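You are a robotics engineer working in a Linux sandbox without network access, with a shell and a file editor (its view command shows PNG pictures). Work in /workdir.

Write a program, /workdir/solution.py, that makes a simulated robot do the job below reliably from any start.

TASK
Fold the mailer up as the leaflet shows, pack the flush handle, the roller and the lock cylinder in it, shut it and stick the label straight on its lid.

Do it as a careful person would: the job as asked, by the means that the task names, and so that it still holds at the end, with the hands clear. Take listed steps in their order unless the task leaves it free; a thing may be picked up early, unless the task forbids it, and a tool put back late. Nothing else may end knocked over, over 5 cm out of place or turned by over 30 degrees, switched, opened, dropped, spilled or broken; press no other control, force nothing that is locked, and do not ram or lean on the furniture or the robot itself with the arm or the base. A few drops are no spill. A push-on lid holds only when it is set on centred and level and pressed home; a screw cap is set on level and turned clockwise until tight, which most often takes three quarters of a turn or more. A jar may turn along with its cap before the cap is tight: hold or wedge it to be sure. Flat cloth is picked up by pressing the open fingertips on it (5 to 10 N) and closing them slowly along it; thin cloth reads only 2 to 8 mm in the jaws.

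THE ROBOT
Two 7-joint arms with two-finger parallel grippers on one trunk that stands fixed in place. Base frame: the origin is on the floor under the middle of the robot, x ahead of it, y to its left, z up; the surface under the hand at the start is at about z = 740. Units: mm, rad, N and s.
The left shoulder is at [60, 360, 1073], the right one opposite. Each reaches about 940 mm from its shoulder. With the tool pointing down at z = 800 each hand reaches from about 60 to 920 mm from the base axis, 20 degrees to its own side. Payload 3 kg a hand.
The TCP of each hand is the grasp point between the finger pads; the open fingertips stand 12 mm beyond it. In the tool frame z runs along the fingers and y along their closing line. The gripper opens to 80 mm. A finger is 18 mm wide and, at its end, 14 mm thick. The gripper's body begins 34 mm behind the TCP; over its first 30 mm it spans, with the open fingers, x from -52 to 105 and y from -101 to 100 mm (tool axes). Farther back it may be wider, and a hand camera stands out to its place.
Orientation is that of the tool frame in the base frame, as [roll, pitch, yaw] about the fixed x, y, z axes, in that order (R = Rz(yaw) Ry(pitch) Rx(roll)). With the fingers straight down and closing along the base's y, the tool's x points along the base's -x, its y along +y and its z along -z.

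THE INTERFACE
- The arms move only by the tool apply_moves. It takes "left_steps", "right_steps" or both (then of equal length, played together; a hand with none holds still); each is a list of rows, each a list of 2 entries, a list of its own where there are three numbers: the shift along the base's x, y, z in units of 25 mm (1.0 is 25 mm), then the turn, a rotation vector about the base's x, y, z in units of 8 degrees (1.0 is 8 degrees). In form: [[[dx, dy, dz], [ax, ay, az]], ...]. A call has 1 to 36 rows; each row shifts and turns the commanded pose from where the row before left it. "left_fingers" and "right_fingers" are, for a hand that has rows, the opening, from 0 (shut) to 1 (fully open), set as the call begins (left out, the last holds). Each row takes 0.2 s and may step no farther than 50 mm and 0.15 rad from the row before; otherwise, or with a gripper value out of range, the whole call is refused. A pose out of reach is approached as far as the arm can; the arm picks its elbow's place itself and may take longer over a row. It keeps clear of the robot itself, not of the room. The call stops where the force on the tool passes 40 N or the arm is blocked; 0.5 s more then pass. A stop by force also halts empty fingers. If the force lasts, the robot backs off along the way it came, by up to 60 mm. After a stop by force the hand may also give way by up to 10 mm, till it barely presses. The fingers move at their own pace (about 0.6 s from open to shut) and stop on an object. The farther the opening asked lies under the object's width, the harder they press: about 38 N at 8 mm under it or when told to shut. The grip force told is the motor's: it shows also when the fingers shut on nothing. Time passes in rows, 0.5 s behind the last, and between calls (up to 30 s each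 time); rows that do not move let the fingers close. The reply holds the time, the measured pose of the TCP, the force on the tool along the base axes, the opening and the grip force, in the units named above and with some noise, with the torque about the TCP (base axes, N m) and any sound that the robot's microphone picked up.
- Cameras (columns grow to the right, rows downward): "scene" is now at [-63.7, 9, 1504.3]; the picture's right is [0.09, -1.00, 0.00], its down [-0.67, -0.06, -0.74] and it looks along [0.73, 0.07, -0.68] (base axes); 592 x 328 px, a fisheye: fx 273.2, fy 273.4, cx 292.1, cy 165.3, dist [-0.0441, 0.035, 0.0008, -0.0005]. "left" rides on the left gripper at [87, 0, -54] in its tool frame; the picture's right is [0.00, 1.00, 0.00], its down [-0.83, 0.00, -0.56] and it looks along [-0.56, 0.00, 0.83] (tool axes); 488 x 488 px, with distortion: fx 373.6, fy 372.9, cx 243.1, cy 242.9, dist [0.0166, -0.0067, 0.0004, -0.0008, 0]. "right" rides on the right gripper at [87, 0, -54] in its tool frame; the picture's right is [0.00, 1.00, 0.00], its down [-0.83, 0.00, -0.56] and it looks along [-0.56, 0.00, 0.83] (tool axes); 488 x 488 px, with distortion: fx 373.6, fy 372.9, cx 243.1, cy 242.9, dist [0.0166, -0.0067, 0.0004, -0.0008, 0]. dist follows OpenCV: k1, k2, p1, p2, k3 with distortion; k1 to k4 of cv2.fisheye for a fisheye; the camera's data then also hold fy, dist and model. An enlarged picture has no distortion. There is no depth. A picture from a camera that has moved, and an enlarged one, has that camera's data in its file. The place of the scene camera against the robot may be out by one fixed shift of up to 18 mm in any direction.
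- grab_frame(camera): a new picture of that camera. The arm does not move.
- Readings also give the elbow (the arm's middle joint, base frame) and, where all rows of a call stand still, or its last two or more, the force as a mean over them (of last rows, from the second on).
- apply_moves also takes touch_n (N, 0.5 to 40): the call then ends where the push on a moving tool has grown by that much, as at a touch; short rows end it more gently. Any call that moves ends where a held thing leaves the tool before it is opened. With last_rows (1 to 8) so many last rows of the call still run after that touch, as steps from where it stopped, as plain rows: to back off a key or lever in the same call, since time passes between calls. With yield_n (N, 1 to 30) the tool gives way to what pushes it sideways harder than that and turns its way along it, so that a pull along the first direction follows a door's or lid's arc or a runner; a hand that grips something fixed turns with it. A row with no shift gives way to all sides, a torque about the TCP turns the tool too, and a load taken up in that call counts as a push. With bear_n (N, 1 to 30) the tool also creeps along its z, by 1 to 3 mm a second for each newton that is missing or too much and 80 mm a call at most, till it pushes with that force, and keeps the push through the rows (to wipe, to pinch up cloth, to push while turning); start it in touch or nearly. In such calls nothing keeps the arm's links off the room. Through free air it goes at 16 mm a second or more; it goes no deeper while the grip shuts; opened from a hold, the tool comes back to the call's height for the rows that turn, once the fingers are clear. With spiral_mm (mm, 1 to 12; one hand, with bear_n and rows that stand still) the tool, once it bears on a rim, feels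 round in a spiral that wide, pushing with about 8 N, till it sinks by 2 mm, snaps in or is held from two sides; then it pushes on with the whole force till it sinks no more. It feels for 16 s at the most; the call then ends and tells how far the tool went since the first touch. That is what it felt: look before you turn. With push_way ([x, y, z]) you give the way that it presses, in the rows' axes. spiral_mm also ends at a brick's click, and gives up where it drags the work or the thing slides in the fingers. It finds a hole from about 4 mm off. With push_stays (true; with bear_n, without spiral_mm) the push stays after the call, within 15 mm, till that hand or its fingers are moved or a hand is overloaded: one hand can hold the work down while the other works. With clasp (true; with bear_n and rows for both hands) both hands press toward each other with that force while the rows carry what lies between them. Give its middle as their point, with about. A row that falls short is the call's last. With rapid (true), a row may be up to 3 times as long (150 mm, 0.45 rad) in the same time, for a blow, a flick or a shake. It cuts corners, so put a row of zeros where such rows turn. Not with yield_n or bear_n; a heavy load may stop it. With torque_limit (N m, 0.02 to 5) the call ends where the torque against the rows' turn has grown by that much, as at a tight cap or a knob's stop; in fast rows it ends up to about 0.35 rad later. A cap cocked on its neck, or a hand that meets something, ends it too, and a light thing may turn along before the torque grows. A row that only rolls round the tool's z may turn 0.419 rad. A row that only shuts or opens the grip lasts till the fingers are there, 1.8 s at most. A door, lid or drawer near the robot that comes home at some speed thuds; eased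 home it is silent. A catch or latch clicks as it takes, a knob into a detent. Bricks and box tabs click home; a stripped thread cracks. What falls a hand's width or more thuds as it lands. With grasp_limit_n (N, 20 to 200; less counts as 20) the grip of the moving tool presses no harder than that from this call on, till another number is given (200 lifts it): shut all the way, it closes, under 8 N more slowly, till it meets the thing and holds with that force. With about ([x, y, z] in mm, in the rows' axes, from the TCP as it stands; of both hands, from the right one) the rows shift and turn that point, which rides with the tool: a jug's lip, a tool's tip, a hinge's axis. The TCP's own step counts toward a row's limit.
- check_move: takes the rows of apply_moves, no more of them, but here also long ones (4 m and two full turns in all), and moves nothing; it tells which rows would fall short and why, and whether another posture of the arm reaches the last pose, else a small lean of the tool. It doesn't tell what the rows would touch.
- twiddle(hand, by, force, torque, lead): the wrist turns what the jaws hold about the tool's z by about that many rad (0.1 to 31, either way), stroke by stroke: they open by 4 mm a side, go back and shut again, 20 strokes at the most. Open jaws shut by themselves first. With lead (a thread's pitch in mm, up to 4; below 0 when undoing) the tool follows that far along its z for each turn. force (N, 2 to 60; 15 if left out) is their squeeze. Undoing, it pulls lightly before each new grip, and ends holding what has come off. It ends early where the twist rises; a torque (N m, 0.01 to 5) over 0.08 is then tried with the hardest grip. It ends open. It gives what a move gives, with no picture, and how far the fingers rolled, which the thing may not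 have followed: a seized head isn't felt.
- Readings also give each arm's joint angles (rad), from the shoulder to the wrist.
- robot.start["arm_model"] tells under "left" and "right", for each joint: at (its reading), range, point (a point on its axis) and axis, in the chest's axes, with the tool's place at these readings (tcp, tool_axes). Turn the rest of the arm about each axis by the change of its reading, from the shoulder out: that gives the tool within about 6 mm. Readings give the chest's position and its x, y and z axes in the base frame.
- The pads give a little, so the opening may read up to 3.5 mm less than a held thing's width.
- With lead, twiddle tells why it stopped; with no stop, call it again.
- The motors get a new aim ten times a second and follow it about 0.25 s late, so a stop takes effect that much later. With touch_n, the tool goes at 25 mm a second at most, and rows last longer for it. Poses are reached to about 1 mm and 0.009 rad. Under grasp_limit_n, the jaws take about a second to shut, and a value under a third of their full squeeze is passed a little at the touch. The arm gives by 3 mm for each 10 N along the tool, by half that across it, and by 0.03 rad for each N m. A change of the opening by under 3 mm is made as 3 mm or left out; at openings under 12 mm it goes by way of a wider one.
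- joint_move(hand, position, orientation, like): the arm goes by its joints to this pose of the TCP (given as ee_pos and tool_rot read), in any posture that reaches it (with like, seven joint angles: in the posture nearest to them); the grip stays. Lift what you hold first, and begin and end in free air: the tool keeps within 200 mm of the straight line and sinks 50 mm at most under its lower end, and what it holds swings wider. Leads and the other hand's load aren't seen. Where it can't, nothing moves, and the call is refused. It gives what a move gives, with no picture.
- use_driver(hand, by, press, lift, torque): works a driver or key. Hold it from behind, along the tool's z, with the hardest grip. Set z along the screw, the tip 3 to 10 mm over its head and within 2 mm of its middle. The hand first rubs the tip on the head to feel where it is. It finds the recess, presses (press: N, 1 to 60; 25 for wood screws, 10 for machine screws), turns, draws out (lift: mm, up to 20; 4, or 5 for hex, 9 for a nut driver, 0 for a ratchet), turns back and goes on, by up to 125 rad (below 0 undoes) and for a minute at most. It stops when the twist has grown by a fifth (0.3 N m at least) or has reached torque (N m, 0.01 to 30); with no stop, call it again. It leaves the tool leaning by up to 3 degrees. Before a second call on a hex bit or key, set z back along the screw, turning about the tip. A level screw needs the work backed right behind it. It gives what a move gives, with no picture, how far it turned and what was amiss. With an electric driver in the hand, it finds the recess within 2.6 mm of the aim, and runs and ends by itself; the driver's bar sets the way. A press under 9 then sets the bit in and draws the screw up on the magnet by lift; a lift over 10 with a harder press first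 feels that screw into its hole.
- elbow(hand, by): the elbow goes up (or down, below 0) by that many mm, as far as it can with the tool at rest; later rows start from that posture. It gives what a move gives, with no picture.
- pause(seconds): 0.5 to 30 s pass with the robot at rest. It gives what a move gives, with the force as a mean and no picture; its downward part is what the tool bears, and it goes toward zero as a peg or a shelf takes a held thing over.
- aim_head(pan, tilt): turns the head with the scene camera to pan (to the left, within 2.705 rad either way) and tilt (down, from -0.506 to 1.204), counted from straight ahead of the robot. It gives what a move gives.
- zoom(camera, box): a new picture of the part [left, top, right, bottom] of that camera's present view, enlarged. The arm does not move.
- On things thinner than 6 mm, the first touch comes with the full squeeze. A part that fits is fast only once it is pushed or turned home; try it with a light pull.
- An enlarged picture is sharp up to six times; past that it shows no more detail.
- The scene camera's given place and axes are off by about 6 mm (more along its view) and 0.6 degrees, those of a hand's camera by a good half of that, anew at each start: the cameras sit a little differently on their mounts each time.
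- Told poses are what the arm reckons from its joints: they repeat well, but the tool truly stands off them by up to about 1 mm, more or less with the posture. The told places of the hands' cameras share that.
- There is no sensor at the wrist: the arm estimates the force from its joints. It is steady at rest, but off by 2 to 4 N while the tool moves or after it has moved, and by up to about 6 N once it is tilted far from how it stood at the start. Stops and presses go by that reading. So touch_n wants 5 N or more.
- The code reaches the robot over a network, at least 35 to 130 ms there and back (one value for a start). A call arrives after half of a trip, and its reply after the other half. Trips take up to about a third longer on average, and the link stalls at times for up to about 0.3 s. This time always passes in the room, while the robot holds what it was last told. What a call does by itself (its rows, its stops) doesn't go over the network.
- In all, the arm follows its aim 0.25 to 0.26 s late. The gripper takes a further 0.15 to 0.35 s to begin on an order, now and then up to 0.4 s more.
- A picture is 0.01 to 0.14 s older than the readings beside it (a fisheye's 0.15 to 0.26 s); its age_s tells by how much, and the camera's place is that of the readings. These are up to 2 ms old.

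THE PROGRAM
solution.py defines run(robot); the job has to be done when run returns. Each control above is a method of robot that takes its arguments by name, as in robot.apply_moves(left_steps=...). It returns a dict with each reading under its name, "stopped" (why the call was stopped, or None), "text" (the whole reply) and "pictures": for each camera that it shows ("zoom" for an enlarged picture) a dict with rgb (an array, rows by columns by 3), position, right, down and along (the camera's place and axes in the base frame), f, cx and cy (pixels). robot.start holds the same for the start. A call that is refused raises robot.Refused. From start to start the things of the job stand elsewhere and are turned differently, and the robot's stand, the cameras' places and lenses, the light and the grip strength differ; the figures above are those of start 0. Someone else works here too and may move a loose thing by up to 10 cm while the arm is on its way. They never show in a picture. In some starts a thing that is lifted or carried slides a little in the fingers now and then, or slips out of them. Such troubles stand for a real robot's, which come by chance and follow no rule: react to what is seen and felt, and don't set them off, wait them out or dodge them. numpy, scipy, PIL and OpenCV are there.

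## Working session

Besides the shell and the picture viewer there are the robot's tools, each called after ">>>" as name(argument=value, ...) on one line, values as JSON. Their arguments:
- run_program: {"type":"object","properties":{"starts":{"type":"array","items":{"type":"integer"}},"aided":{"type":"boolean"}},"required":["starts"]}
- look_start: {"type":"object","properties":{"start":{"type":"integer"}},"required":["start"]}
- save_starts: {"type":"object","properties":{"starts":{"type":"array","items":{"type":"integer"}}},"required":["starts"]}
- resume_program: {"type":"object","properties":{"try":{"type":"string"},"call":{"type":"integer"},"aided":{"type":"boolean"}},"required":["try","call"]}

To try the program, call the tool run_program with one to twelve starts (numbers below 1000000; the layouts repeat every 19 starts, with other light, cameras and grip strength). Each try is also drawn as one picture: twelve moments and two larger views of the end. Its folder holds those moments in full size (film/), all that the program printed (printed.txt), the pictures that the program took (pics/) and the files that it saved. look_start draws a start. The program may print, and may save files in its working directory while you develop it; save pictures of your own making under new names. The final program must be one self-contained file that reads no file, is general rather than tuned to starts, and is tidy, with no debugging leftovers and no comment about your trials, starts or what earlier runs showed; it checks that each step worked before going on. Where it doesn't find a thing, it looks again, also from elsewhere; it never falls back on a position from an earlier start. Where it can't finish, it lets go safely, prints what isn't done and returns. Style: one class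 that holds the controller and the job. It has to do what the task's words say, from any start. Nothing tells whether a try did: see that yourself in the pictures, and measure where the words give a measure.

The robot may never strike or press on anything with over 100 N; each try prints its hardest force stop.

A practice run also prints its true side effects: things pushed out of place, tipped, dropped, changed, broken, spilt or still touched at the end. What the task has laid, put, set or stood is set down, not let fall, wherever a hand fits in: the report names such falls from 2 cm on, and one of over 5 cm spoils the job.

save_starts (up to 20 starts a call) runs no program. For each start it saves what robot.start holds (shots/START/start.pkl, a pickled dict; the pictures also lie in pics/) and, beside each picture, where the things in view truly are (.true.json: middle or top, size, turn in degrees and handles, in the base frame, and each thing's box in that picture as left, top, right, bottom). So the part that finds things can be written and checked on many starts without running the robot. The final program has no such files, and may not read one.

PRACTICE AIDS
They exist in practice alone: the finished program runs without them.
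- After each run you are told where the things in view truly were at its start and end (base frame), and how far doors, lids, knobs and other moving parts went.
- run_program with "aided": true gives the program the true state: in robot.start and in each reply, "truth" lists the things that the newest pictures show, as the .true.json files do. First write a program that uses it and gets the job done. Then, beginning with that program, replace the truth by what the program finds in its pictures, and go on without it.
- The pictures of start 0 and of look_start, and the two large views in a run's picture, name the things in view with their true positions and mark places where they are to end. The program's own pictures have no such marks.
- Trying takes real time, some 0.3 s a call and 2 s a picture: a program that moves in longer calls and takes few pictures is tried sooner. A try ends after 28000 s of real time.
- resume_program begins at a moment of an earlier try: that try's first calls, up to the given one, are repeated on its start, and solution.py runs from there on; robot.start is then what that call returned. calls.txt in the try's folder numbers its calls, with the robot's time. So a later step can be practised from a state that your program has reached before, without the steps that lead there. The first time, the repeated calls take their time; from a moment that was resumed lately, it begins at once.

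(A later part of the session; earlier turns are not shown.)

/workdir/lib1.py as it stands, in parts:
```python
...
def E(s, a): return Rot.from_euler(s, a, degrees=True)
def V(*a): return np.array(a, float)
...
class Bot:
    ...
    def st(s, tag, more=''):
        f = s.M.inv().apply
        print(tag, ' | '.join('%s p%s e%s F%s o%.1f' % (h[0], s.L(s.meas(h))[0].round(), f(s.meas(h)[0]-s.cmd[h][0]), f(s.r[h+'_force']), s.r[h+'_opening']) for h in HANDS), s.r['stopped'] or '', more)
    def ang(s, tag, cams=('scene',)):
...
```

```bash
cd /workdir && cat lib1.py && echo ------- && cat exp.py && ls runs | tail -5
```

```text
import numpy as np, cv2
from scipy.spatial.transform import Rotation as Rot
np.set_printoptions(precision=1, suppress=True, linewidth=200)
def E(s, a): return Rot.from_euler(s, a, degrees=True)
def V(*a): return np.array(a, float)
def sd(a): return np.sin(np.radians(a))
def cd(a): return np.cos(np.radians(a))
def axes(z, x):
    z = np.array(z, float); z /= np.linalg.norm(z)
    x = np.array(x, float); x -= z*(x@z); x /= np.linalg.norm(x)
    return Rot.from_matrix(np.stack([x, np.cross(z, x), z], 1))
HANDS = ('left', 'right'); SG = {'left': -1, 'right': 1}; OTHER = {'left': 'right', 'right': 'left'}
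RX = axes([0, 0, -1], [0, -1, 0])      # closing along mailer x, camera to the front; tool y = -x
def at(p, R, off=(0, 0, 12)): return (np.array(p, float)-R.apply(np.array(off, float)), R)
def about(pose, c, R): return (np.array(c, float)+R.apply(pose[0]-np.array(c, float)), R*pose[1])
def up(pose, dz=0, d=(0, 0, 0)): return (pose[0]+V(0, 0, dz)+np.array(d, float), pose[1])
def back(pose, d): return (pose[0]-pose[1].apply([0, 0, d]), pose[1])
class Abort(Exception): pass
def run(robot):
    b = Bot(robot)
    try: main(b)
    except Abort: print('ABORT'); b.ang('end')
class Bot:
    strict = True
    def __init__(s, robot):
        s.robot = robot; s.r = robot.start; s.n = 0; s.A = {}
        s.cmd = {h: s.meas(h) for h in HANDS}; s.T = {}; s.upd(s.r)
    def meas(s, h): return np.array(s.r[h+'_ee_pos']), Rot.from_euler('xyz', s.r[h+'_tool_rot'])
    def upd(s, r):
        for t in r.get('truth') or []: s.T[t['name']] = t
    def frame(s, look=True):
        if look: s.ang('frame')
        m = s.T['mailer']; s.o = V(m['centre'][0], m['centre'][1], 740); s.M = E('z', m['yaw'])
    def W(s, p): return s.o+s.M.apply(p[0]), s.M*p[1]
    def L(s, p): return s.M.inv().apply(p[0]-s.o), s.M.inv()*p[1]
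    def now(s, h): return s.L(s.cmd[h])
    def go(s, step=40, turn=0.13, hold=0, w=None, **kw):
        paths = {h: kw.pop(h) for h in HANDS if h in kw}
        paths = {h: [s.W(p) for p in ([q] if isinstance(q, tuple) else q)] for h, q in paths.items()}
        for h in HANDS:
            if h not in paths: paths[h] = [s.cmd[h]]
        n = max(len(q) for q in paths.values())
        for q in paths.values(): q += [q[-1]]*(n-len(q))
        cur = dict(s.cmd); poses = {h: [] for h in paths}
        for i in range(n):
            k = 1
            for h, q in paths.items():
                k = max(k, int(np.ceil(np.linalg.norm(q[i][0]-cur[h][0])/step)), int(np.ceil((q[i][1]*cur[h][1].inv()).magnitude()/turn)))
            for h, q in paths.items():
                rv = (q[i][1]*cur[h][1].inv()).as_rotvec()
                for j in range(1, k+1): poses[h].append((cur[h][0]+(q[i][0]-cur[h][0])*j/k, Rot.from_rotvec(rv*j/k)*cur[h][1]))
                cur[h] = q[i]
        for h in poses: poses[h] += [poses[h][-1]]*hold
        for a in range(0, len(poses[h]), 36):
            args = dict(kw)
            for h in poses:
                rows = []; c = s.cmd[h]
                for p in poses[h][a:a+36]:
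                    rows.append([((p[0]-c[0])/25).tolist(), (np.degrees((p[1]*c[1].inv()).as_rotvec())/8).tolist()]); c = p
                args[h+'_steps'] = rows; s.cmd[h] = c
                if w and h in w and a == 0: args[h+'_fingers'] = w[h]/80
            s.r = r = s.robot.apply_moves(**args); s.n += 1
            extra = [l for l in r['text'].split('\n') if 'reach' in l or 'sound' in l or 'click' in l or 'heard' in l]
            err = max(np.linalg.norm(s.meas(h)[0]-s.cmd[h][0]) for h in HANDS)
            short = any('reach' in l for l in extra) or err > 12
            if extra or r['stopped'] or short: s.st('call %d' % s.n, ' '.join(extra)[:400])
            if r['stopped'] or short:
                s.cmd = {h: s.meas(h) for h in HANDS}
                if s.strict: raise Abort()
                return False
        return True
    def st(s, tag, more=''):
        f = s.M.inv().apply
        print(tag, ' | '.join('%s p%s e%s F%s o%.1f' % (h[0], s.L(s.meas(h))[0].round(), f(s.meas(h)[0]-s.cmd[h][0]), f(s.r[h+'_force']), s.r[h+'_opening']) for h in HANDS), s.r['stopped'] or '', more)
    def ang(s, tag, cams=('scene',)):
        T = {}
        for c in cams:
            r = s.robot.grab_frame(camera=c); s.upd(r); s.n += 1
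            T.update({t['name']: t for t in r['truth']})
        def short(n): return n[7:].replace('left ', 'L').replace('right ', 'R').replace('wall top', 'top').replace(' wall', '').replace('lid wing', 'wing').replace(' flap', '').replace('front ear', 'fe').replace('back ear', 'be')
        out = ' '.join('%s=%d' % (short(n), round(t['now'])) for n, t in T.items() if 'now' in t and n.startswith('mailer') and abs(t['now']-s.A.get(n, 0)) >= 1.5 and not s.A.update({n: t['now']}))
        m = T.get('mailer'); loc = ''
        if m and hasattr(s, 'o'): loc = '@%s yaw%+.1f tilt%s' % (s.M.inv().apply(V(*m['centre'])-s.o), (m['yaw']-s.M.as_euler('zyx', degrees=True)[0]+180) % 360-180, m['tilt'])
        print('  [%d] %s: %s %s' % (s.n, tag, out, loc))
def both(f, pts): return {h: [f(h, *p) for p in pts] for h in HANDS}
def squeeze(b, xh, L, y, top, w=20, tilt=0, lean=0, dbg=False):
    """fold two opposite flaps"""
    def P(h, x, z, t=0):
        s = SG[h]; R = E('y', s*tilt*np.clip((t-45)/45, 0, 1))*E('x', -lean)*RX
        return at([s*x, y, z+4], R, (-5*np.sign(lean), s*(w/2+14), 8))
    b.go(**both(P, [(xh+L+8, 130)]), w={h: w for h in HANDS})
    b.go(**both(P, [(xh+L+8, 12)]))
    b.go(**both(P, [(xh+L+7, 0.7), (xh+L-4.2, 0.7)]), step=3, hold=1)
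    if dbg: b.st('squeeze')
    b.go(**both(P, [(xh+L-4.7, 10), (xh+L-7, 19)]), step=2.5)
    if dbg: b.ang('20')
    def arc(t):
        if t <= 90: return (xh+L*cd(t)+1.5*sd(t)-1, 1.5+L*sd(t)-6-6*max(0, t-60)/30, t)
        return (xh+(L-12)*cd(t)+1.5*sd(t), 1.5+(L-12)*sd(t)-1.5*cd(t), t)
    b.go(**both(P, [arc(t) for t in range(35, 91, 5)]), step=6)
    if dbg: b.ang('90')
    ts = list(np.linspace(90, top, 8))
    b.go(**both(P, [arc(t) for t in ts[1:]]), step=8, hold=50)
    if dbg: b.ang('top')
    b.go(**both(P, [arc(t) for t in np.linspace(top, 100, 5)[1:]]+[(arc(100)[0]+6, 75, 90), (xh+20, 120, 90)]), step=12)
def handle(h, lean=0, z=42, y=0): return (V(SG[h]*175.5, y, z), E('x', -lean)*RX)
def rock(b, deg=62, to=None):
    G = {h: handle(h, 38, 42, 25) for h in HANDS}
    b.go(**{h: back(G[h], 45) for h in HANDS}, w={h: 36 for h in HANDS})
    b.go(**G, step=20)
    b.go(hold=2, w={h: 0 for h in HANDS})
    if to:
        b.go(**{h: up(G[h], 4) for h in HANDS})
        b.o = V(to[0], to[1], 740); b.M = E('z', to[2])
        b.go(**{h: up(G[h], 4) for h in HANDS}, step=20, turn=0.05); b.go(**G)
    def P(h, a): return up(about(G[h], (0, -56.5, 1.5), E('x', a)), -0.5*min(1, a/20))
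    ts = np.linspace(0, deg, 10)
    b.go(**both(P, [(a,) for a in ts[1:]]), hold=50); b.st('rock'); b.ang('rock')
    b.go(**both(P, [(a,) for a in ts[-2::-1]]), hold=1)
    b.go(hold=2, w={h: 30 for h in HANDS})
    b.go(**{h: up(G[h], 70) for h in HANDS}, step=20)
HF = V(0, -56.5, 1.5)
def park(h): return (V(SG[h]*260, -20, 190), RX)
def front_wall(b, h='right', top=126, cam=1, d=18):
    s = SG[h]
    def P(f, out=0, dz=0):
        u = V(0, -cd(f), sd(f))
        return at(HF+V(s*35, 0, dz)+(58.5-d+out)*u, axes(-u, (s*cam, 0, 0)))
    b.go(**{h: P(55, 50, 20), OTHER[h]: park(OTHER[h])}, w={h: 36})
    b.go(**{h: [P(55, 30), P(55, 0)]}, step=12)
    b.go(hold=4, w={h: 0}); b.st('hook'); b.ang('hook')
    b.go(**{h: [P(f) for f in np.linspace(58, top, 12)[1:]]}, hold=120); b.st('top'); b.ang('top', (OTHER[h],))
    b.go(**{h: [P(f) for f in np.linspace(top, 76, 8)[1:]]}, hold=1)
    b.go(hold=2, w={h: 30})
    b.go(**{h: P(76, 70)}, step=20)
def grip_handle(b, h, tilt=12):
    G = about(handle(h), (SG[h]*175.2, 0, 2), E('y', SG[h]*tilt))
    b.go(**{h: back(G, 60)}, w={h: 44}); b.go(**{h: G}, step=20); b.go(hold=2, w={h: 0})
def let_go(b, h, w=30, d=60):
    b.go(hold=2, w={h: w}); b.go(**{h: back(b.now(h), d)}, step=20)
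def front_ear(b, h, f, top=138):
    s = SG[h]; u = V(0, -cd(f), sd(f)); n = V(0, sd(f), cd(f))
    def P(a, out=0):
        e = cd(a)*V(s, 0, 0)+sd(a)*n
        return at(HF+V(s*104.8, 0, 0)+39*e+(27+out)*u, axes(-u, -e))
    b.go(**{h: P(0, 75)}, w={h: 36}); b.go(**{h: P(0)}, step=20); b.go(hold=2, w={h: 0}); b.st('ear')
    b.go(**{h: [P(a) for a in np.linspace(0, top, 20)[1:]]}, hold=60); b.st('top'); b.ang('top')
    b.go(**{h: [P(a) for a in np.linspace(top, 80, 9)[1:]]})
    let_go(b, h, 24, 70)
HB = V(0, 56.5, 1.5)
def ear_pose(h, f, a, t, s_, beta, dz=0):
    s = SG[h]; u = V(0, cd(f), sd(f)); n = V(0, -sd(f), cd(f)); e = cd(a)*V(s, 0, 0)+sd(a)*n
    return (HB+V(s*104.8, 0, dz)+t*u+s_*e, axes(-(cd(beta)*u+sd(beta)*e), -sd(beta)*u+cd(beta)*e))
def raise_back(b, h='left', a=86):
    def P(f): return ear_pose(h, f, a, 27, 38, 44, -1.5*min(1, f/20))
    b.go(**{h: back(P(0), 70), OTHER[h]: park(OTHER[h])}, w={h: 36}); b.go(**{h: P(0)}, step=20); b.go(hold=2, w={h: 0}); b.st('ear')
    b.go(**{h: [P(f) for f in np.linspace(0, 58, 9)[1:]]}, hold=40); b.st('top'); b.ang('top')
    b.go(**{h: [P(f) for f in np.linspace(58, 33, 5)[1:]]})
    let_go(b, h, 30, 70)
def hold_back(b, f0, h='left', a=86, a1=68):
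    def P(f):
        k = np.clip((f-f0)/(90-f0), 0, 1)
        return ear_pose(h, f, a+(a1-a)*k, 35, 43, 10, -5*min(1, 3*k))
    b.go(**{h: back(P(f0), 60)}, w={h: 36}); b.go(**{h: P(f0)}, step=20); b.go(hold=2, w={h: 0}); b.st('ear')
    b.go(**{h: [P(f) for f in np.linspace(f0, 90, 9)[1:]]}, hold=2); b.st('top'); b.ang('top')
def start_outer(b, h, top=36):
    s = SG[h]
    def P(t): return up(handle(h), d=(s*(66*(cd(t)-1)-3*min(1, t/15)), 0, 66*sd(t)))
    b.go(**{h: back(P(0), 60)}, w={h: 44}); b.go(**{h: P(0)}, step=20); b.go(hold=2, w={h: 0})
    b.go(**{h: [P(t) for t in np.linspace(0, top, 8)[1:]]}, hold=20); b.st('outer'); b.ang('outer')
    b.go(**{h: [P(t) for t in np.linspace(top, 18, 4)[1:]]})
    let_go(b, h, 50, 60)
def roll(b, h, t0=16, y=-8):
    s = SG[h]
    def O(x, z, tilt, w): return at((s*x, y, z), E('y', s*tilt)*RX, (0, -s*w/2, 12))
    T = 38
    def A(t, w=80):
        if t < 90-T: return O(108.3+66*cd(t)+2*cd(T)-10*sd(T), 1.5+66*sd(t)-2*sd(T)-10*cd(T), T, w)
        r = 56-5*(t-52)/38
        return O(108.3+r*cd(t)+1.5*sd(t), 1.5+r*sd(t)-1.5*cd(t), T, w)
    s0 = O(182, 11, T, 80)
    b.go(**{h: back(up(s0, 10), 70)}, w={h: 80}); b.go(**{h: [back(up(s0, 5), 20), s0]}, step=15); b.st('in'); b.ang('in')
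    b.go(**{h: [A(t) for t in np.linspace(t0+2, 75, 10)]}, step=8); b.st('75'); b.ang('75')
    b.go(**{h: A(72, 52)}, w={h: 52}, hold=2)
    b.go(**{h: [A(80, 52), A(90, 52)]}, step=6); b.st('90'); b.ang('90')
    b.go(**{h: [O(109.8, 52, 15, 52), O(109.8, 40, 4, 52)]}, step=6, turn=0.08); b.st('down'); b.ang('down')
    for w, z, t in ((42, 32, 2), (32, 28, 0), (22, 26, 0), (14, 26, 0)):
        b.go(**{h: O(109.8, z, t, w)}, w={h: w}, hold=2)
    b.st('14'); b.ang('14')
    b.go(**{h: O(109.8, 26, 0, 10)}, w={h: 0}, hold=4); b.st('shut'); b.ang('shut')
def handle_at(h, t, psi, r=40.5, lean=0, y=0):
    s = SG[h]
    x = 108.3+59*cd(t)+6.9*cd(t+6)+r*cd(psi); z = 1.5+59*sd(t)+6.9*sd(t+6)+r*sd(psi)
    return (V(s*x, y, z), E('y', s*(90-psi))*E('x', -lean)*RX)
def lift_outer(b, h, psi0=78, top=50, psi1=102):
    def P(t): return up(handle_at(h, t, psi0+(psi1-psi0)*t/top), d=(-SG[h]*2*min(1, t/15), 0, 0))
    b.go(**{h: [P(t) for t in np.linspace(0, top, 9)[1:]]}, hold=20); b.st('outer'); b.ang('outer')
    b.go(**{h: [handle_at(h, t, psi1) for t in np.linspace(top, 27, 4)[1:]]})
    let_go(b, h, 50, 60)
def push_front(b, h='right', top=158, lean=0):
    o = OTHER[h]; R = E('x', lean)*RX
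    def H(z, y=285): return at((0, y, z), RX)
    def P(f, out=0, dz=0):
        u = V(0, -cd(f), sd(f)); n = V(0, sd(f), cd(f)); m = V(0, cd(lean), sd(lean)); a = V(0, sd(lean), -cd(lean))
        c = HF+58.5*u-1.5*n-4*m+10*a if f < 90-lean else HF+48.5*u-5.5*n
        return at(c-out*m+V(0, 0, dz), R, (-5, 0, 8))
    b.go(**{o: [up(H(110, 200), d=(SG[o]*180, 0, 0)), H(110, 294), H(110, 294)], h: [up(P(46, 14, 90), d=(SG[h]*200, 0, 0))]*2+[P(46, 14, 90)]}, w={o: 50, h: 50})
    b.go(**{o: H(14, 294), h: P(46, 14)}, step=25); b.go(**{o: [H(0.3, 294), H(0.3, 283)]}, step=4, hold=1); b.st('hold')
    b.go(**{h: [P(f) for f in np.linspace(46, 70, 5)]}, step=6, hold=2); b.st('70'); b.ang('70'); b.go(**{h: [P(f) for f in np.linspace(76, 100, 5)]}, step=6, hold=2); b.st('100'); b.ang('100')
    b.go(**{h: [P(f) for f in np.linspace(100, top, 10)[1:]]}, step=6, hold=100); b.st('top'); b.ang('top')
    b.go(**{h: [P(f) for f in np.linspace(top, 85, 8)[1:]]+[P(85, 6, 50)]}, step=12)
    b.go(**{o: [H(3, 290), H(110, 290)], h: [up(b.now(h), 50), park(h)]}, step=20)
def back_wall(b, h='left', a=86):
    def P(f): return ear_pose(h, f, a, 27, 38, 44, -1.5*min(1, f/20))
    b.go(**{h: back(P(0), 70)}, w={h: 36}); b.go(**{h: P(0)}, step=20); b.go(hold=2, w={h: 0})
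    b.go(**{h: [P(f) for f in np.linspace(0, 58, 9)[1:]]}, hold=40)
    b.go(**{h: [P(f) for f in np.linspace(58, 33, 5)[1:]]})
    let_go(b, h, 30, 70)
    hold_back(b, 29)
def roll(b, h, t0=25, y=-8):
    s = SG[h]
    def O(x, z, tilt, w): return at((s*x, y, z), E('y', s*tilt)*RX, (0, -s*w/2, 12))
    T = 38
    def A(t, w=80):
        if t < 90-T: return O(108.3+66*cd(t)+2*cd(T)-10*sd(T), 1.5+66*sd(t)-2*sd(T)-10*cd(T), T, w)
        r = 56-5*(t-52)/38
        return O(108.3+r*cd(t)+1.5*sd(t), 1.5+r*sd(t)-1.5*cd(t), T, w)
    s0 = O(182, 11, T, 80)
    b.go(**{h: back(up(s0, 10), 70)}, w={h: 80}); b.go(**{h: [back(up(s0, 5), 20), s0]}, step=15)
    b.go(**{h: [A(t) for t in np.linspace(t0+2, 90, 12)]}, step=8); b.st('90'); b.ang('90')
    b.go(**{h: [O(109.8, 52, 15, 80), O(109.8, 44, 2, 80)]}, step=6, turn=0.08); b.st('down'); b.ang('down')
    b.go(**{h: [O(109.8, 36, 0, 80), O(109.8, 28, 0, 80)]}, step=6, turn=0.08); b.st('down'); b.ang('down')
    for w in (64, 50, 38, 28, 20, 13):
        b.go(**{h: O(109.8, 28, 0, w)}, w={h: w}, hold=5); b.st('w%d' % w); b.ang('w')
    b.go(**{h: O(109.8, 28, 0, 10)}, w={h: 0}, hold=8); b.st('shut'); b.ang('shut')
def chk(b, **paths):
    import re
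    args = {}
    n = max(len(q) for q in paths.values())
    for h, q in paths.items():
        c = b.cmd[h]; rows = []
        for p in list(q)+[q[-1]]*(n-len(q)):
            p = b.W(p); rows.append([((p[0]-c[0])/25).tolist(), (np.degrees((p[1]*c[1].inv()).as_rotvec())/8).tolist()]); c = p
        args[h+'_steps'] = rows
    r = b.robot.check_move(**args)
    out = []
    for h in HANDS:
        t = r.get(h+' hand would fall short')
        if t:
            m = re.search(r'row (\d+): (.*?); short by ([\d.]+)', str(t))
            out.append(h[0]+(':%s %s %s' % (m[1], m[2].replace('the arm ', '').replace('would meet the ', '')[:14], m[3]) if m else str(t)[:80]))
    return ' '.join(out) or 'ok'
def RY(h, cam=1): return axes([0, 0, -1], [-SG[h]*cam, 0, 0])   # closing along y, camera inward
def fear_pose(h, f, a, t, s_, beta, dz=0):
    s = SG[h]; u = V(0, -cd(f), sd(f)); n = V(0, sd(f), cd(f)); e = cd(a)*V(s, 0, 0)+sd(a)*n
    return (HF+V(s*104.8, 0, dz)+t*u+s_*e, axes(-(cd(beta)*u+sd(beta)*e), -sd(beta)*u+cd(beta)*e))
def crank(b, h, f0, top=145, A=-96):
    def P(f, a): return fear_pose(h, f, a, 44, 34, 23, -1 if f > f0+5 else 0)
    way = [(82, -10), (87, -25), (90, -45), (92, -65), (96, -80), (105, A)]
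    b.go(**{h: back(P(f0, 0), 70)}, w={h: 36}); b.go(**{h: P(f0, 0)}, step=20); b.go(hold=2, w={h: 0}); b.st('ear')
    b.go(**{h: [P(*p) for p in way]}, hold=2); b.st('rev'); b.ang('rev')
    b.go(**{h: [P(f, A) for f in np.linspace(105, top, 8)[1:]]}, hold=80); b.st('top'); b.ang('top')
    b.go(**{h: [P(f, A) for f in np.linspace(top, 105, 8)[1:]]+[P(*p) for p in way[-2:0:-1]]+[P(85, 0), P(85, 20), P(85, 0)]}, hold=2)
    let_go(b, h, 30, 70)
-------
def main(b):
    b.o = V(498, -65, 740); b.M = E('z', -91); b.strict = False
    h = 'right'; C = ('scene', 'right')
    Z = [[[0, 0, 0], [0, 0, 0]]]
    def S(r): return [l for l in r['text'].split('\n') if any(k in l for k in ('sound', 'click', 'heard', 'mic'))]
    b.r = r = b.robot.apply_moves(right_steps=[[[0, 0.28, 0.25], [0, 0, 0]]]+Z*8, right_fingers=26/80); b.st('26', S(r)); b.ang('z', C)
    for n in (20, 30):
        b.r = r = b.robot.apply_moves(right_steps=Z*15, bear_n=n, push_stays=True); b.st('bear%d' % n, S(r)); b.ang('z', C)
    for w, dy in ((20, 3), (15, 2.5), (12, 1.5), (0, 1)):
        b.r = r = b.robot.apply_moves(right_steps=[[[0, -dy/25, 0], [0, 0, 0]]]+Z*15, bear_n=30, right_fingers=w/80, push_stays=True); b.st('w%d' % w, S(r)); b.ang('z', C)
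    b.r = r = b.robot.apply_moves(right_steps=[[[0, 0, 0.5], [0, 0, 0]]]+Z*8, right_fingers=0.4); b.st('open', S(r)); b.ang('z', C)
054_start10
055_start10
056_start10
057_start10
058_start10
```

```bash
cd /workdir && cat model.py
```

```text
import numpy as np, cv2
exec(open('/workdir/lib1.py').read())
def sym(p): return p+[(-x, y) for x, y in p[::-1]]
# name: (parent, hinge point, hinge axis (positive folds up), polygon)
PAN = {'base': (None, None, None, sym([(108.3, -56.5), (108.3, 56.5)])),
 'front': ('base', (0, -56.5), (-1, 0), sym([(104.8, -56.5), (104.8, -115)])),
 'back': ('base', (0, 56.5), (1, 0), sym([(104.8, 56.5), (104.8, 115.5)])),
 'lid': ('back', (0, 115.5), (1, 0), sym([(97, 115.5), (97, 225)])),
 'tuck': ('lid', (0, 225), (1, 0), sym([(91.5, 225), (91.5, 255), (75, 277)]))}
for S, s in (('L', -1), ('R', 1)):
    m = lambda p: [(s*x, y) for x, y in p]
    ear = [(104.8, 58.5), (156, 58.5), (156, 97), (130, 111), (104.8, 112)]
    PAN[S+'be'] = ('back', (s*104.8, 0), (0, -s), m(ear))
    PAN[S+'fe'] = ('front', (s*104.8, 0), (0, -s), m([(x, -y) for x, y in ear]))
    PAN[S+'outer'] = ('base', (s*108.3, 0), (0, -s), m([(108.3, -57.5), (167.3, -57.5), (167.3, 57.5), (108.3, 57.5)]))
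    PAN[S+'top'] = (S+'outer', (s*167.3, 0), (0, -s), m([(167.3, -55), (174.2, -55), (174.2, 55), (167.3, 55)]))
    PAN[S+'inner'] = (S+'top', (s*174.2, 0), (0, -s), m([(174.2, -53), (231, -51), (231, 51), (174.2, 53)]))
    PAN[S+'wing'] = ('lid', (s*97, 0), (0, -s), m([(97, 118), (146, 163), (146, 200), (97, 218)]))
def tf(name, A):
    par, p, ax, _ = PAN[name]
    if par is None: return Rot.identity(), np.zeros(3)
    R0, t0 = tf(par, A); p = V(*p, 1.5); R = Rot.from_rotvec(np.radians(A.get(name, 0))*V(*ax, 0))
    return R0*R, t0+R0.apply(p-R.apply(p))
def _grid(poly):
    P = np.array(poly, np.float32); lo, hi = P.min(0), P.max(0)
    g = np.stack(np.meshgrid(np.arange(lo[0], hi[0], 4), np.arange(lo[1], hi[1], 4)), -1).reshape(-1, 2)
    g = g[[cv2.pointPolygonTest(P, (float(a), float(b)), False) >= 0 for a, b in g]]
    e = np.concatenate([np.linspace(P[i], P[(i+1) % len(P)], int(np.linalg.norm(P[i]-P[(i+1) % len(P)])/2)+2) for i in range(len(P))])
    g = np.concatenate([g, e]); return np.c_[g, np.full(len(g), 1.5)]
GRID = {n: _grid(v[3]) for n, v in PAN.items()}
def boxes(w):
    B = {'body': ((-22, -100, -66), (22, 100, -34)), 'body2': ((-31, -100, -100), (31, 100, -48)), 'dark': ((-52, -18, -86), (-28, 18, -42)),
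         'cam': ((72, -14, -74), (110, 14, -42)), 'brk': ((28, -12, -85), (80, 12, -58)), 'wrist': ((-45, -45, -230), (45, 45, -100))}
    for n, s in (('f+', 1), ('f-', -1)):
        for k, (t, z0, z1) in enumerate(((14, -7, 12), (17.5, -13, -7), (21, -19, -13), (24, -34, -19))):
            a, b_ = sorted((s*w/2, s*(w/2+t))); B[n+str(k)] = ((-9-0.5*k, a, z0), (9+0.5*k, b_, z1))
    return B
def sdf(P, lo, hi):
    d = np.maximum(np.array(lo)-P, P-np.array(hi)); return np.linalg.norm(np.maximum(d, 0), axis=1)+np.minimum(d.max(1), 0)
def clear(A, pose, w, thr=6, skip=(), extra=None):
    out = {}; B = boxes(w); Ri = pose[1].inv()
    pts = {n: (lambda R, t: R.apply(GRID[n])+t)(*tf(n, A)) for n in PAN}
    pts.update(extra or {})
    for n, P in pts.items():
        P = Ri.apply(P-pose[0])
        for k, (lo, hi) in B.items():
            if k[0] == 'f' and n in skip: continue
            d = sdf(P, lo, hi).min()-1.5
            if d < thr and d < out.get(n, (99,))[0]: out[n] = (d, k)
    for k, (lo, hi) in B.items():
        C = np.array([[x, y, z] for x in (lo[0], hi[0]) for y in (lo[1], hi[1]) for z in (lo[2], hi[2])])
        d = (pose[1].apply(C)+pose[0])[:, 2].min()
        if d < thr and d < out.get('table', (99,))[0]: out['table'] = (d, k)
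    return out
def sweep(tag, items, **kw):
    worst = {}
    for lab, A, pose, w in items:
        for n, (d, k) in clear(A, pose, w, **kw).items():
            if d < worst.get(n, (99,))[0]: worst[n] = (d, k, lab)
    print(tag, ' '.join('%s:%.0f(%s@%s)' % (n, *v) for n, v in worst.items()) or 'clear')
def draw(A, hands, name='v/a.png', sc=1.2):
    ims = []
    for i, j, sx in ((0, 1, 1), (0, 2, 1), (1, 2, 1)):
        im = np.full((520, 560, 3), 255, np.uint8); f = lambda P: np.c_[280+sc*P[:, i], (330 if j == 1 else 460)-sc*P[:, j]].astype(np.int32)
        for n in PAN:
            R, t = tf(n, A); cv2.polylines(im, [f(R.apply([(*p, 1.5) for p in PAN[n][3]])+t)], True, (30, 90, 160), 1, cv2.LINE_AA)
        for (pose, w), col in zip(hands, ((200, 60, 0), (0, 140, 0))):
            for lo, hi in boxes(w).values():
                C = np.array([[x, y, z] for x in (lo[0], hi[0]) for y in (lo[1], hi[1]) for z in (lo[2], hi[2])])
                cv2.polylines(im, [cv2.convexHull(f(pose[1].apply(C)+pose[0]))], True, col, 1, cv2.LINE_AA)
        ims.append(im)
    cv2.imwrite(name, np.hstack(ims))
```

```bash
cd /workdir && for r in 055 056 057 058; do echo "== $r"; cut -c1-230 runs/${r}_start10/printed.txt | sed 's/l p\[[^|]*| //' ; done; ls runs/058_start10 runs/058_start10/pics | head -40
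```

```text
== 055
call 1 r p[105.  -5.  31.] e[-0.1  1.6  9.1] F[ 0.2 -0.4  3.3] o11.8 stopped in row 5 (right hand): the force on the tool passed its limit at 43 N (the readings are
z9 r p[105.  -5.  31.] e[0. 0. 0.] F[ 0.2 -0.4  3.3] o11.8 stopped in row 5 (right hand): the force on the tool passed its limit at 43 N (the readings are from after the 
  [3] z: Router=90 Rinner=116 Lbe=70 Rtop=60 Rfe=90 Lfe=80 Linner=75 Ltop=3 front=82 back=86 @[ 1.1 -3.   2. ] yaw+0.0 tilt0
shut r p[106.  -6.  31.] e[ 1.2 -0.2  0. ] F[1.9 1.4 6.6] o9.0  
  [6] shut: Rinner=118 Rtop=62 @[ 1.1 -3.   2. ] yaw+0.0 tilt0
  [9] open: Rinner=112 Rtop=45 @[ 2.1 -4.   2. ] yaw-1.0 tilt0
== 056
bear18 r p[105.  -7.  31.] e[-0.   0.1 -0.3] F[ 3.3 -2.6 19.6] o12.1  
  [2] z: Router=90 Rinner=114 Lbe=70 Rtop=62 Rfe=90 Lfe=80 Linner=75 Ltop=3 front=82 back=87 @[ 1.1 -4.   2. ] yaw-1.0 tilt0
bear24 r p[105.  -7.  30.] e[-0.   0.4 -1.3] F[ 3.5 -3.  23.5] o12.7  
  [4] z: Rinner=106 Rtop=70 Rbe=90 @[ 1.1 -4.   2. ] yaw-1.0 tilt0
bear30 r p[105.  -7.  30.] e[-0.1  0.5 -1.4] F[ 4.1 -1.4 28. ] o12.7  
  [6] z:  @[ 1.1 -4.   2. ] yaw-1.0 tilt0

left_finger_force: 34.7
left_joint angles: [0.827, 0.536, -0.176, 2.297, 0.34, 0.15, -0.033]
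left_elbow: [227.0, 200.0, 1302.9]
right_ee_pos: [489.6, -169.6, 769.8]
right_tool_rot: [-3.141, 0.011, 3.12]
right_force: [-1.5, -4.1, 28.0]
right_mean force: [-2.44, -4.38, 29.6]
right_still pressing with: 30
right_torque: [0.02, 0.16, -0.03]
right_opening: 12.7
right_finger_force: 4.7
right_joint angles: [0.986, 0.492, -0.456, 2.426, 0.681, 0.328, -0.054]
right_elbow: [208.9, -200.9, 1317.1]
right joints allow a turn about the tool's z of: [1.047, -4.887]
chest position: [-0.5, 0.0, 1072.9]
chest axes: [[1.0, 0.0, 0.0005], [0.0, 1.0, -0.0001], [-0.0005, 0.0001, 1.0]]
head pan, tilt: [0.091, 0.77]
shut r p[105.  -7.  30.] e[ 0.6  0.5 -1.4] F[ 4.5 -1.5 28.1] o10.5  
  [8] z: Rinner=108 @[ 1.1 -4.   2. ] yaw+0.0 tilt0
== 057
shut r p[105.  -8.  31.] e[ 0.5 -0.5  0. ] F[3.5 1.4 3.2] o9.0  []
  [2] z: Router=90 Rinner=120 Lbe=70 Rtop=60 Rfe=90 Lfe=80 Linner=75 Ltop=3 front=82 back=87 @[ 1.1 -4.   1. ] yaw-1.0 tilt0
bear18 r p[105.  -7.  31.] e[ 0.4 -0.4 -0.1] F[ 6.5 -3.8 17.7] o9.0  []
  [4] z:  @[ 1.1 -4.   2. ] yaw-1.0 tilt0
bear24 r p[105.  -7.  31.] e[ 0.3 -0.3 -0.1] F[ 7.2 -3.3 23. ] o9.0  []
  [6] z:  @[ 1.1 -4.   2. ] yaw-1.0 tilt0
bear30 r p[105.  -7.  31.] e[ 0.2 -0.2 -0.2] F[ 8.4 -5.5 31.3] o9.0  []
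  [8] z:  @[ 0.1 -4.   2. ] yaw-1.0 tilt0
shut r p[105.  -7.  31.] e[ 0.1  0.  -0.3] F[ 8.2 -5.3 31. ] o9.0  []
  [10] z: Rtop=62 @[ 0.1 -4.   2. ] yaw-1.0 tilt0
open r p[105.  -8.  32.] e[ 0.1 -1.3  1.1] F[0.4 0.1 0.8] o31.9  []
  [12] z: Rinner=115 Rtop=48 @[ 1.1 -4.   2. ] yaw-1.0 tilt0
[('mailer right outer wall', None), ('mailer right inner wall', None), ('mailer right wall top', None), ('mailer right front ear', None)]
== 058
26 r p[98. -8. 32.] e[-6.5 -0.8  0.6] F[0.6 1.5 3.4] o26.0  []
  [2] z: Rinner=108 Router=90 Lbe=70 Rtop=52 Rfe=90 Lfe=80 Linner=75 Ltop=3 front=82 back=86 Rbe=90 @[ 1.1 -4.   1. ] yaw-1.0 tilt0
bear20 r p[99. -7. 29.] e[-6.3 -0.2 -2.3] F[ 5.5 -0.1 18.9] o26.4  []
  [4] z: Rinner=82 Rtop=81 @[ 0.1 -4.   1. ] yaw-1.0 tilt0
bear30 r p[98. -7. 28.] e[-6.5  0.2 -3. ] F[ 6.7 -3.3 30.1] o26.4  []
  [6] z: Rinner=80 Rtop=84 front=84 @[ 0.1 -4.   1. ] yaw-1.0 tilt0
w20 r p[99. -7. 28.] e[-6.2  0.2 -3. ] F[-0.1 -1.6 27.8] o22.0  []
  [8] z:  @[ 0.1 -3.   1. ] yaw-1.0 tilt0
w15 r p[101.  -7.  30.] e[-4.2  0.2 -1.2] F[ 4.6 -2.9  6. ] o14.3 stopped in row 2 (right hand): the force on the tool passed its limit at 40 N (the readings are fr
  [10] z: Rinner=102 Rtop=72 @[-1.9 -3.   2. ] yaw-1.0 tilt0
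w12 r p[101.  -7.  30.] e[-4.   0.5 -1.3] F[ 4.9 -7.2 30.3] o13.9  []
  [12] z:  @[-1.9 -3.   2. ] yaw-1.0 tilt0
w0 r p[101.  -6.  30.] e[-3.5  0.6 -1.6] F[ 4.9 -7.  30.9] o12.7  []
  [14] z: Rinner=104 @[-1.9 -3.   2. ] yaw-1.0 tilt0
open r p[102.  -6.  32.] e[-3.1  1.2  0.4] F[-0.2  0.3  0.4] o31.9  []
  [16] z: Router=88 Rinner=101 Rtop=59 @[ 1.1 -4.   1. ] yaw-1.0 tilt0
runs/058_start10:
calls.txt
film
film.png
pics
printed.txt
solution.py

runs/058_start10/pics:
185_right.json
185_right.png
187_scene.json
187_scene.png
188_right.json
188_right.png
190_scene.json
190_scene.png
191_right.json
191_right.png
193_scene.json
193_scene.png
194_right.json
194_right.png
196_scene.json
196_scene.png
197_right.json
197_right.png
199_scene.json
199_scene.png
200_right.json
200_right.png
202_scene.json
202_scene.png
203_right.json
203_right.png
205_scene.json
205_scene.png
206_right.json
206_right.png
208_scene.json
```

```bash
cd /workdir
cat > exp.py <<'E'
def main(b):
    b.o = V(498, -65, 740); b.M = E('z', -91); b.strict = False
    h = 'right'; C = ('scene', 'right')
    Z = [[[0, 0, 0], [0, 0, 0]]]
    def S(r): return [l for l in r['text'].split('\n') if any(k in l for k in ('sound', 'click', 'heard', 'mic'))]
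    b.r = r = b.robot.apply_moves(right_steps=[[[0, -0.04, 0.1], [0, 0, 0]]]+Z*4, right_fingers=0); b.st('0', S(r))
    b.r = r = b.robot.apply_moves(right_steps=Z*8, right_fingers=10/80); b.st('10', S(r)); b.ang('z', C)
    for n in (15, 22, 30):
        b.r = r = b.robot.apply_moves(right_steps=Z*15, bear_n=n, push_stays=True); b.st('bear%d' % n, S(r)); b.ang('z', C)
    b.r = r = b.robot.apply_moves(right_steps=[[[0, 0, 0.5], [0, 0, 0]]]+Z*8, right_fingers=0.4); b.st('open', S(r)); b.ang('z', C)
E
cat lib1.py exp.py > solution.py
```

```text
(no output)
```

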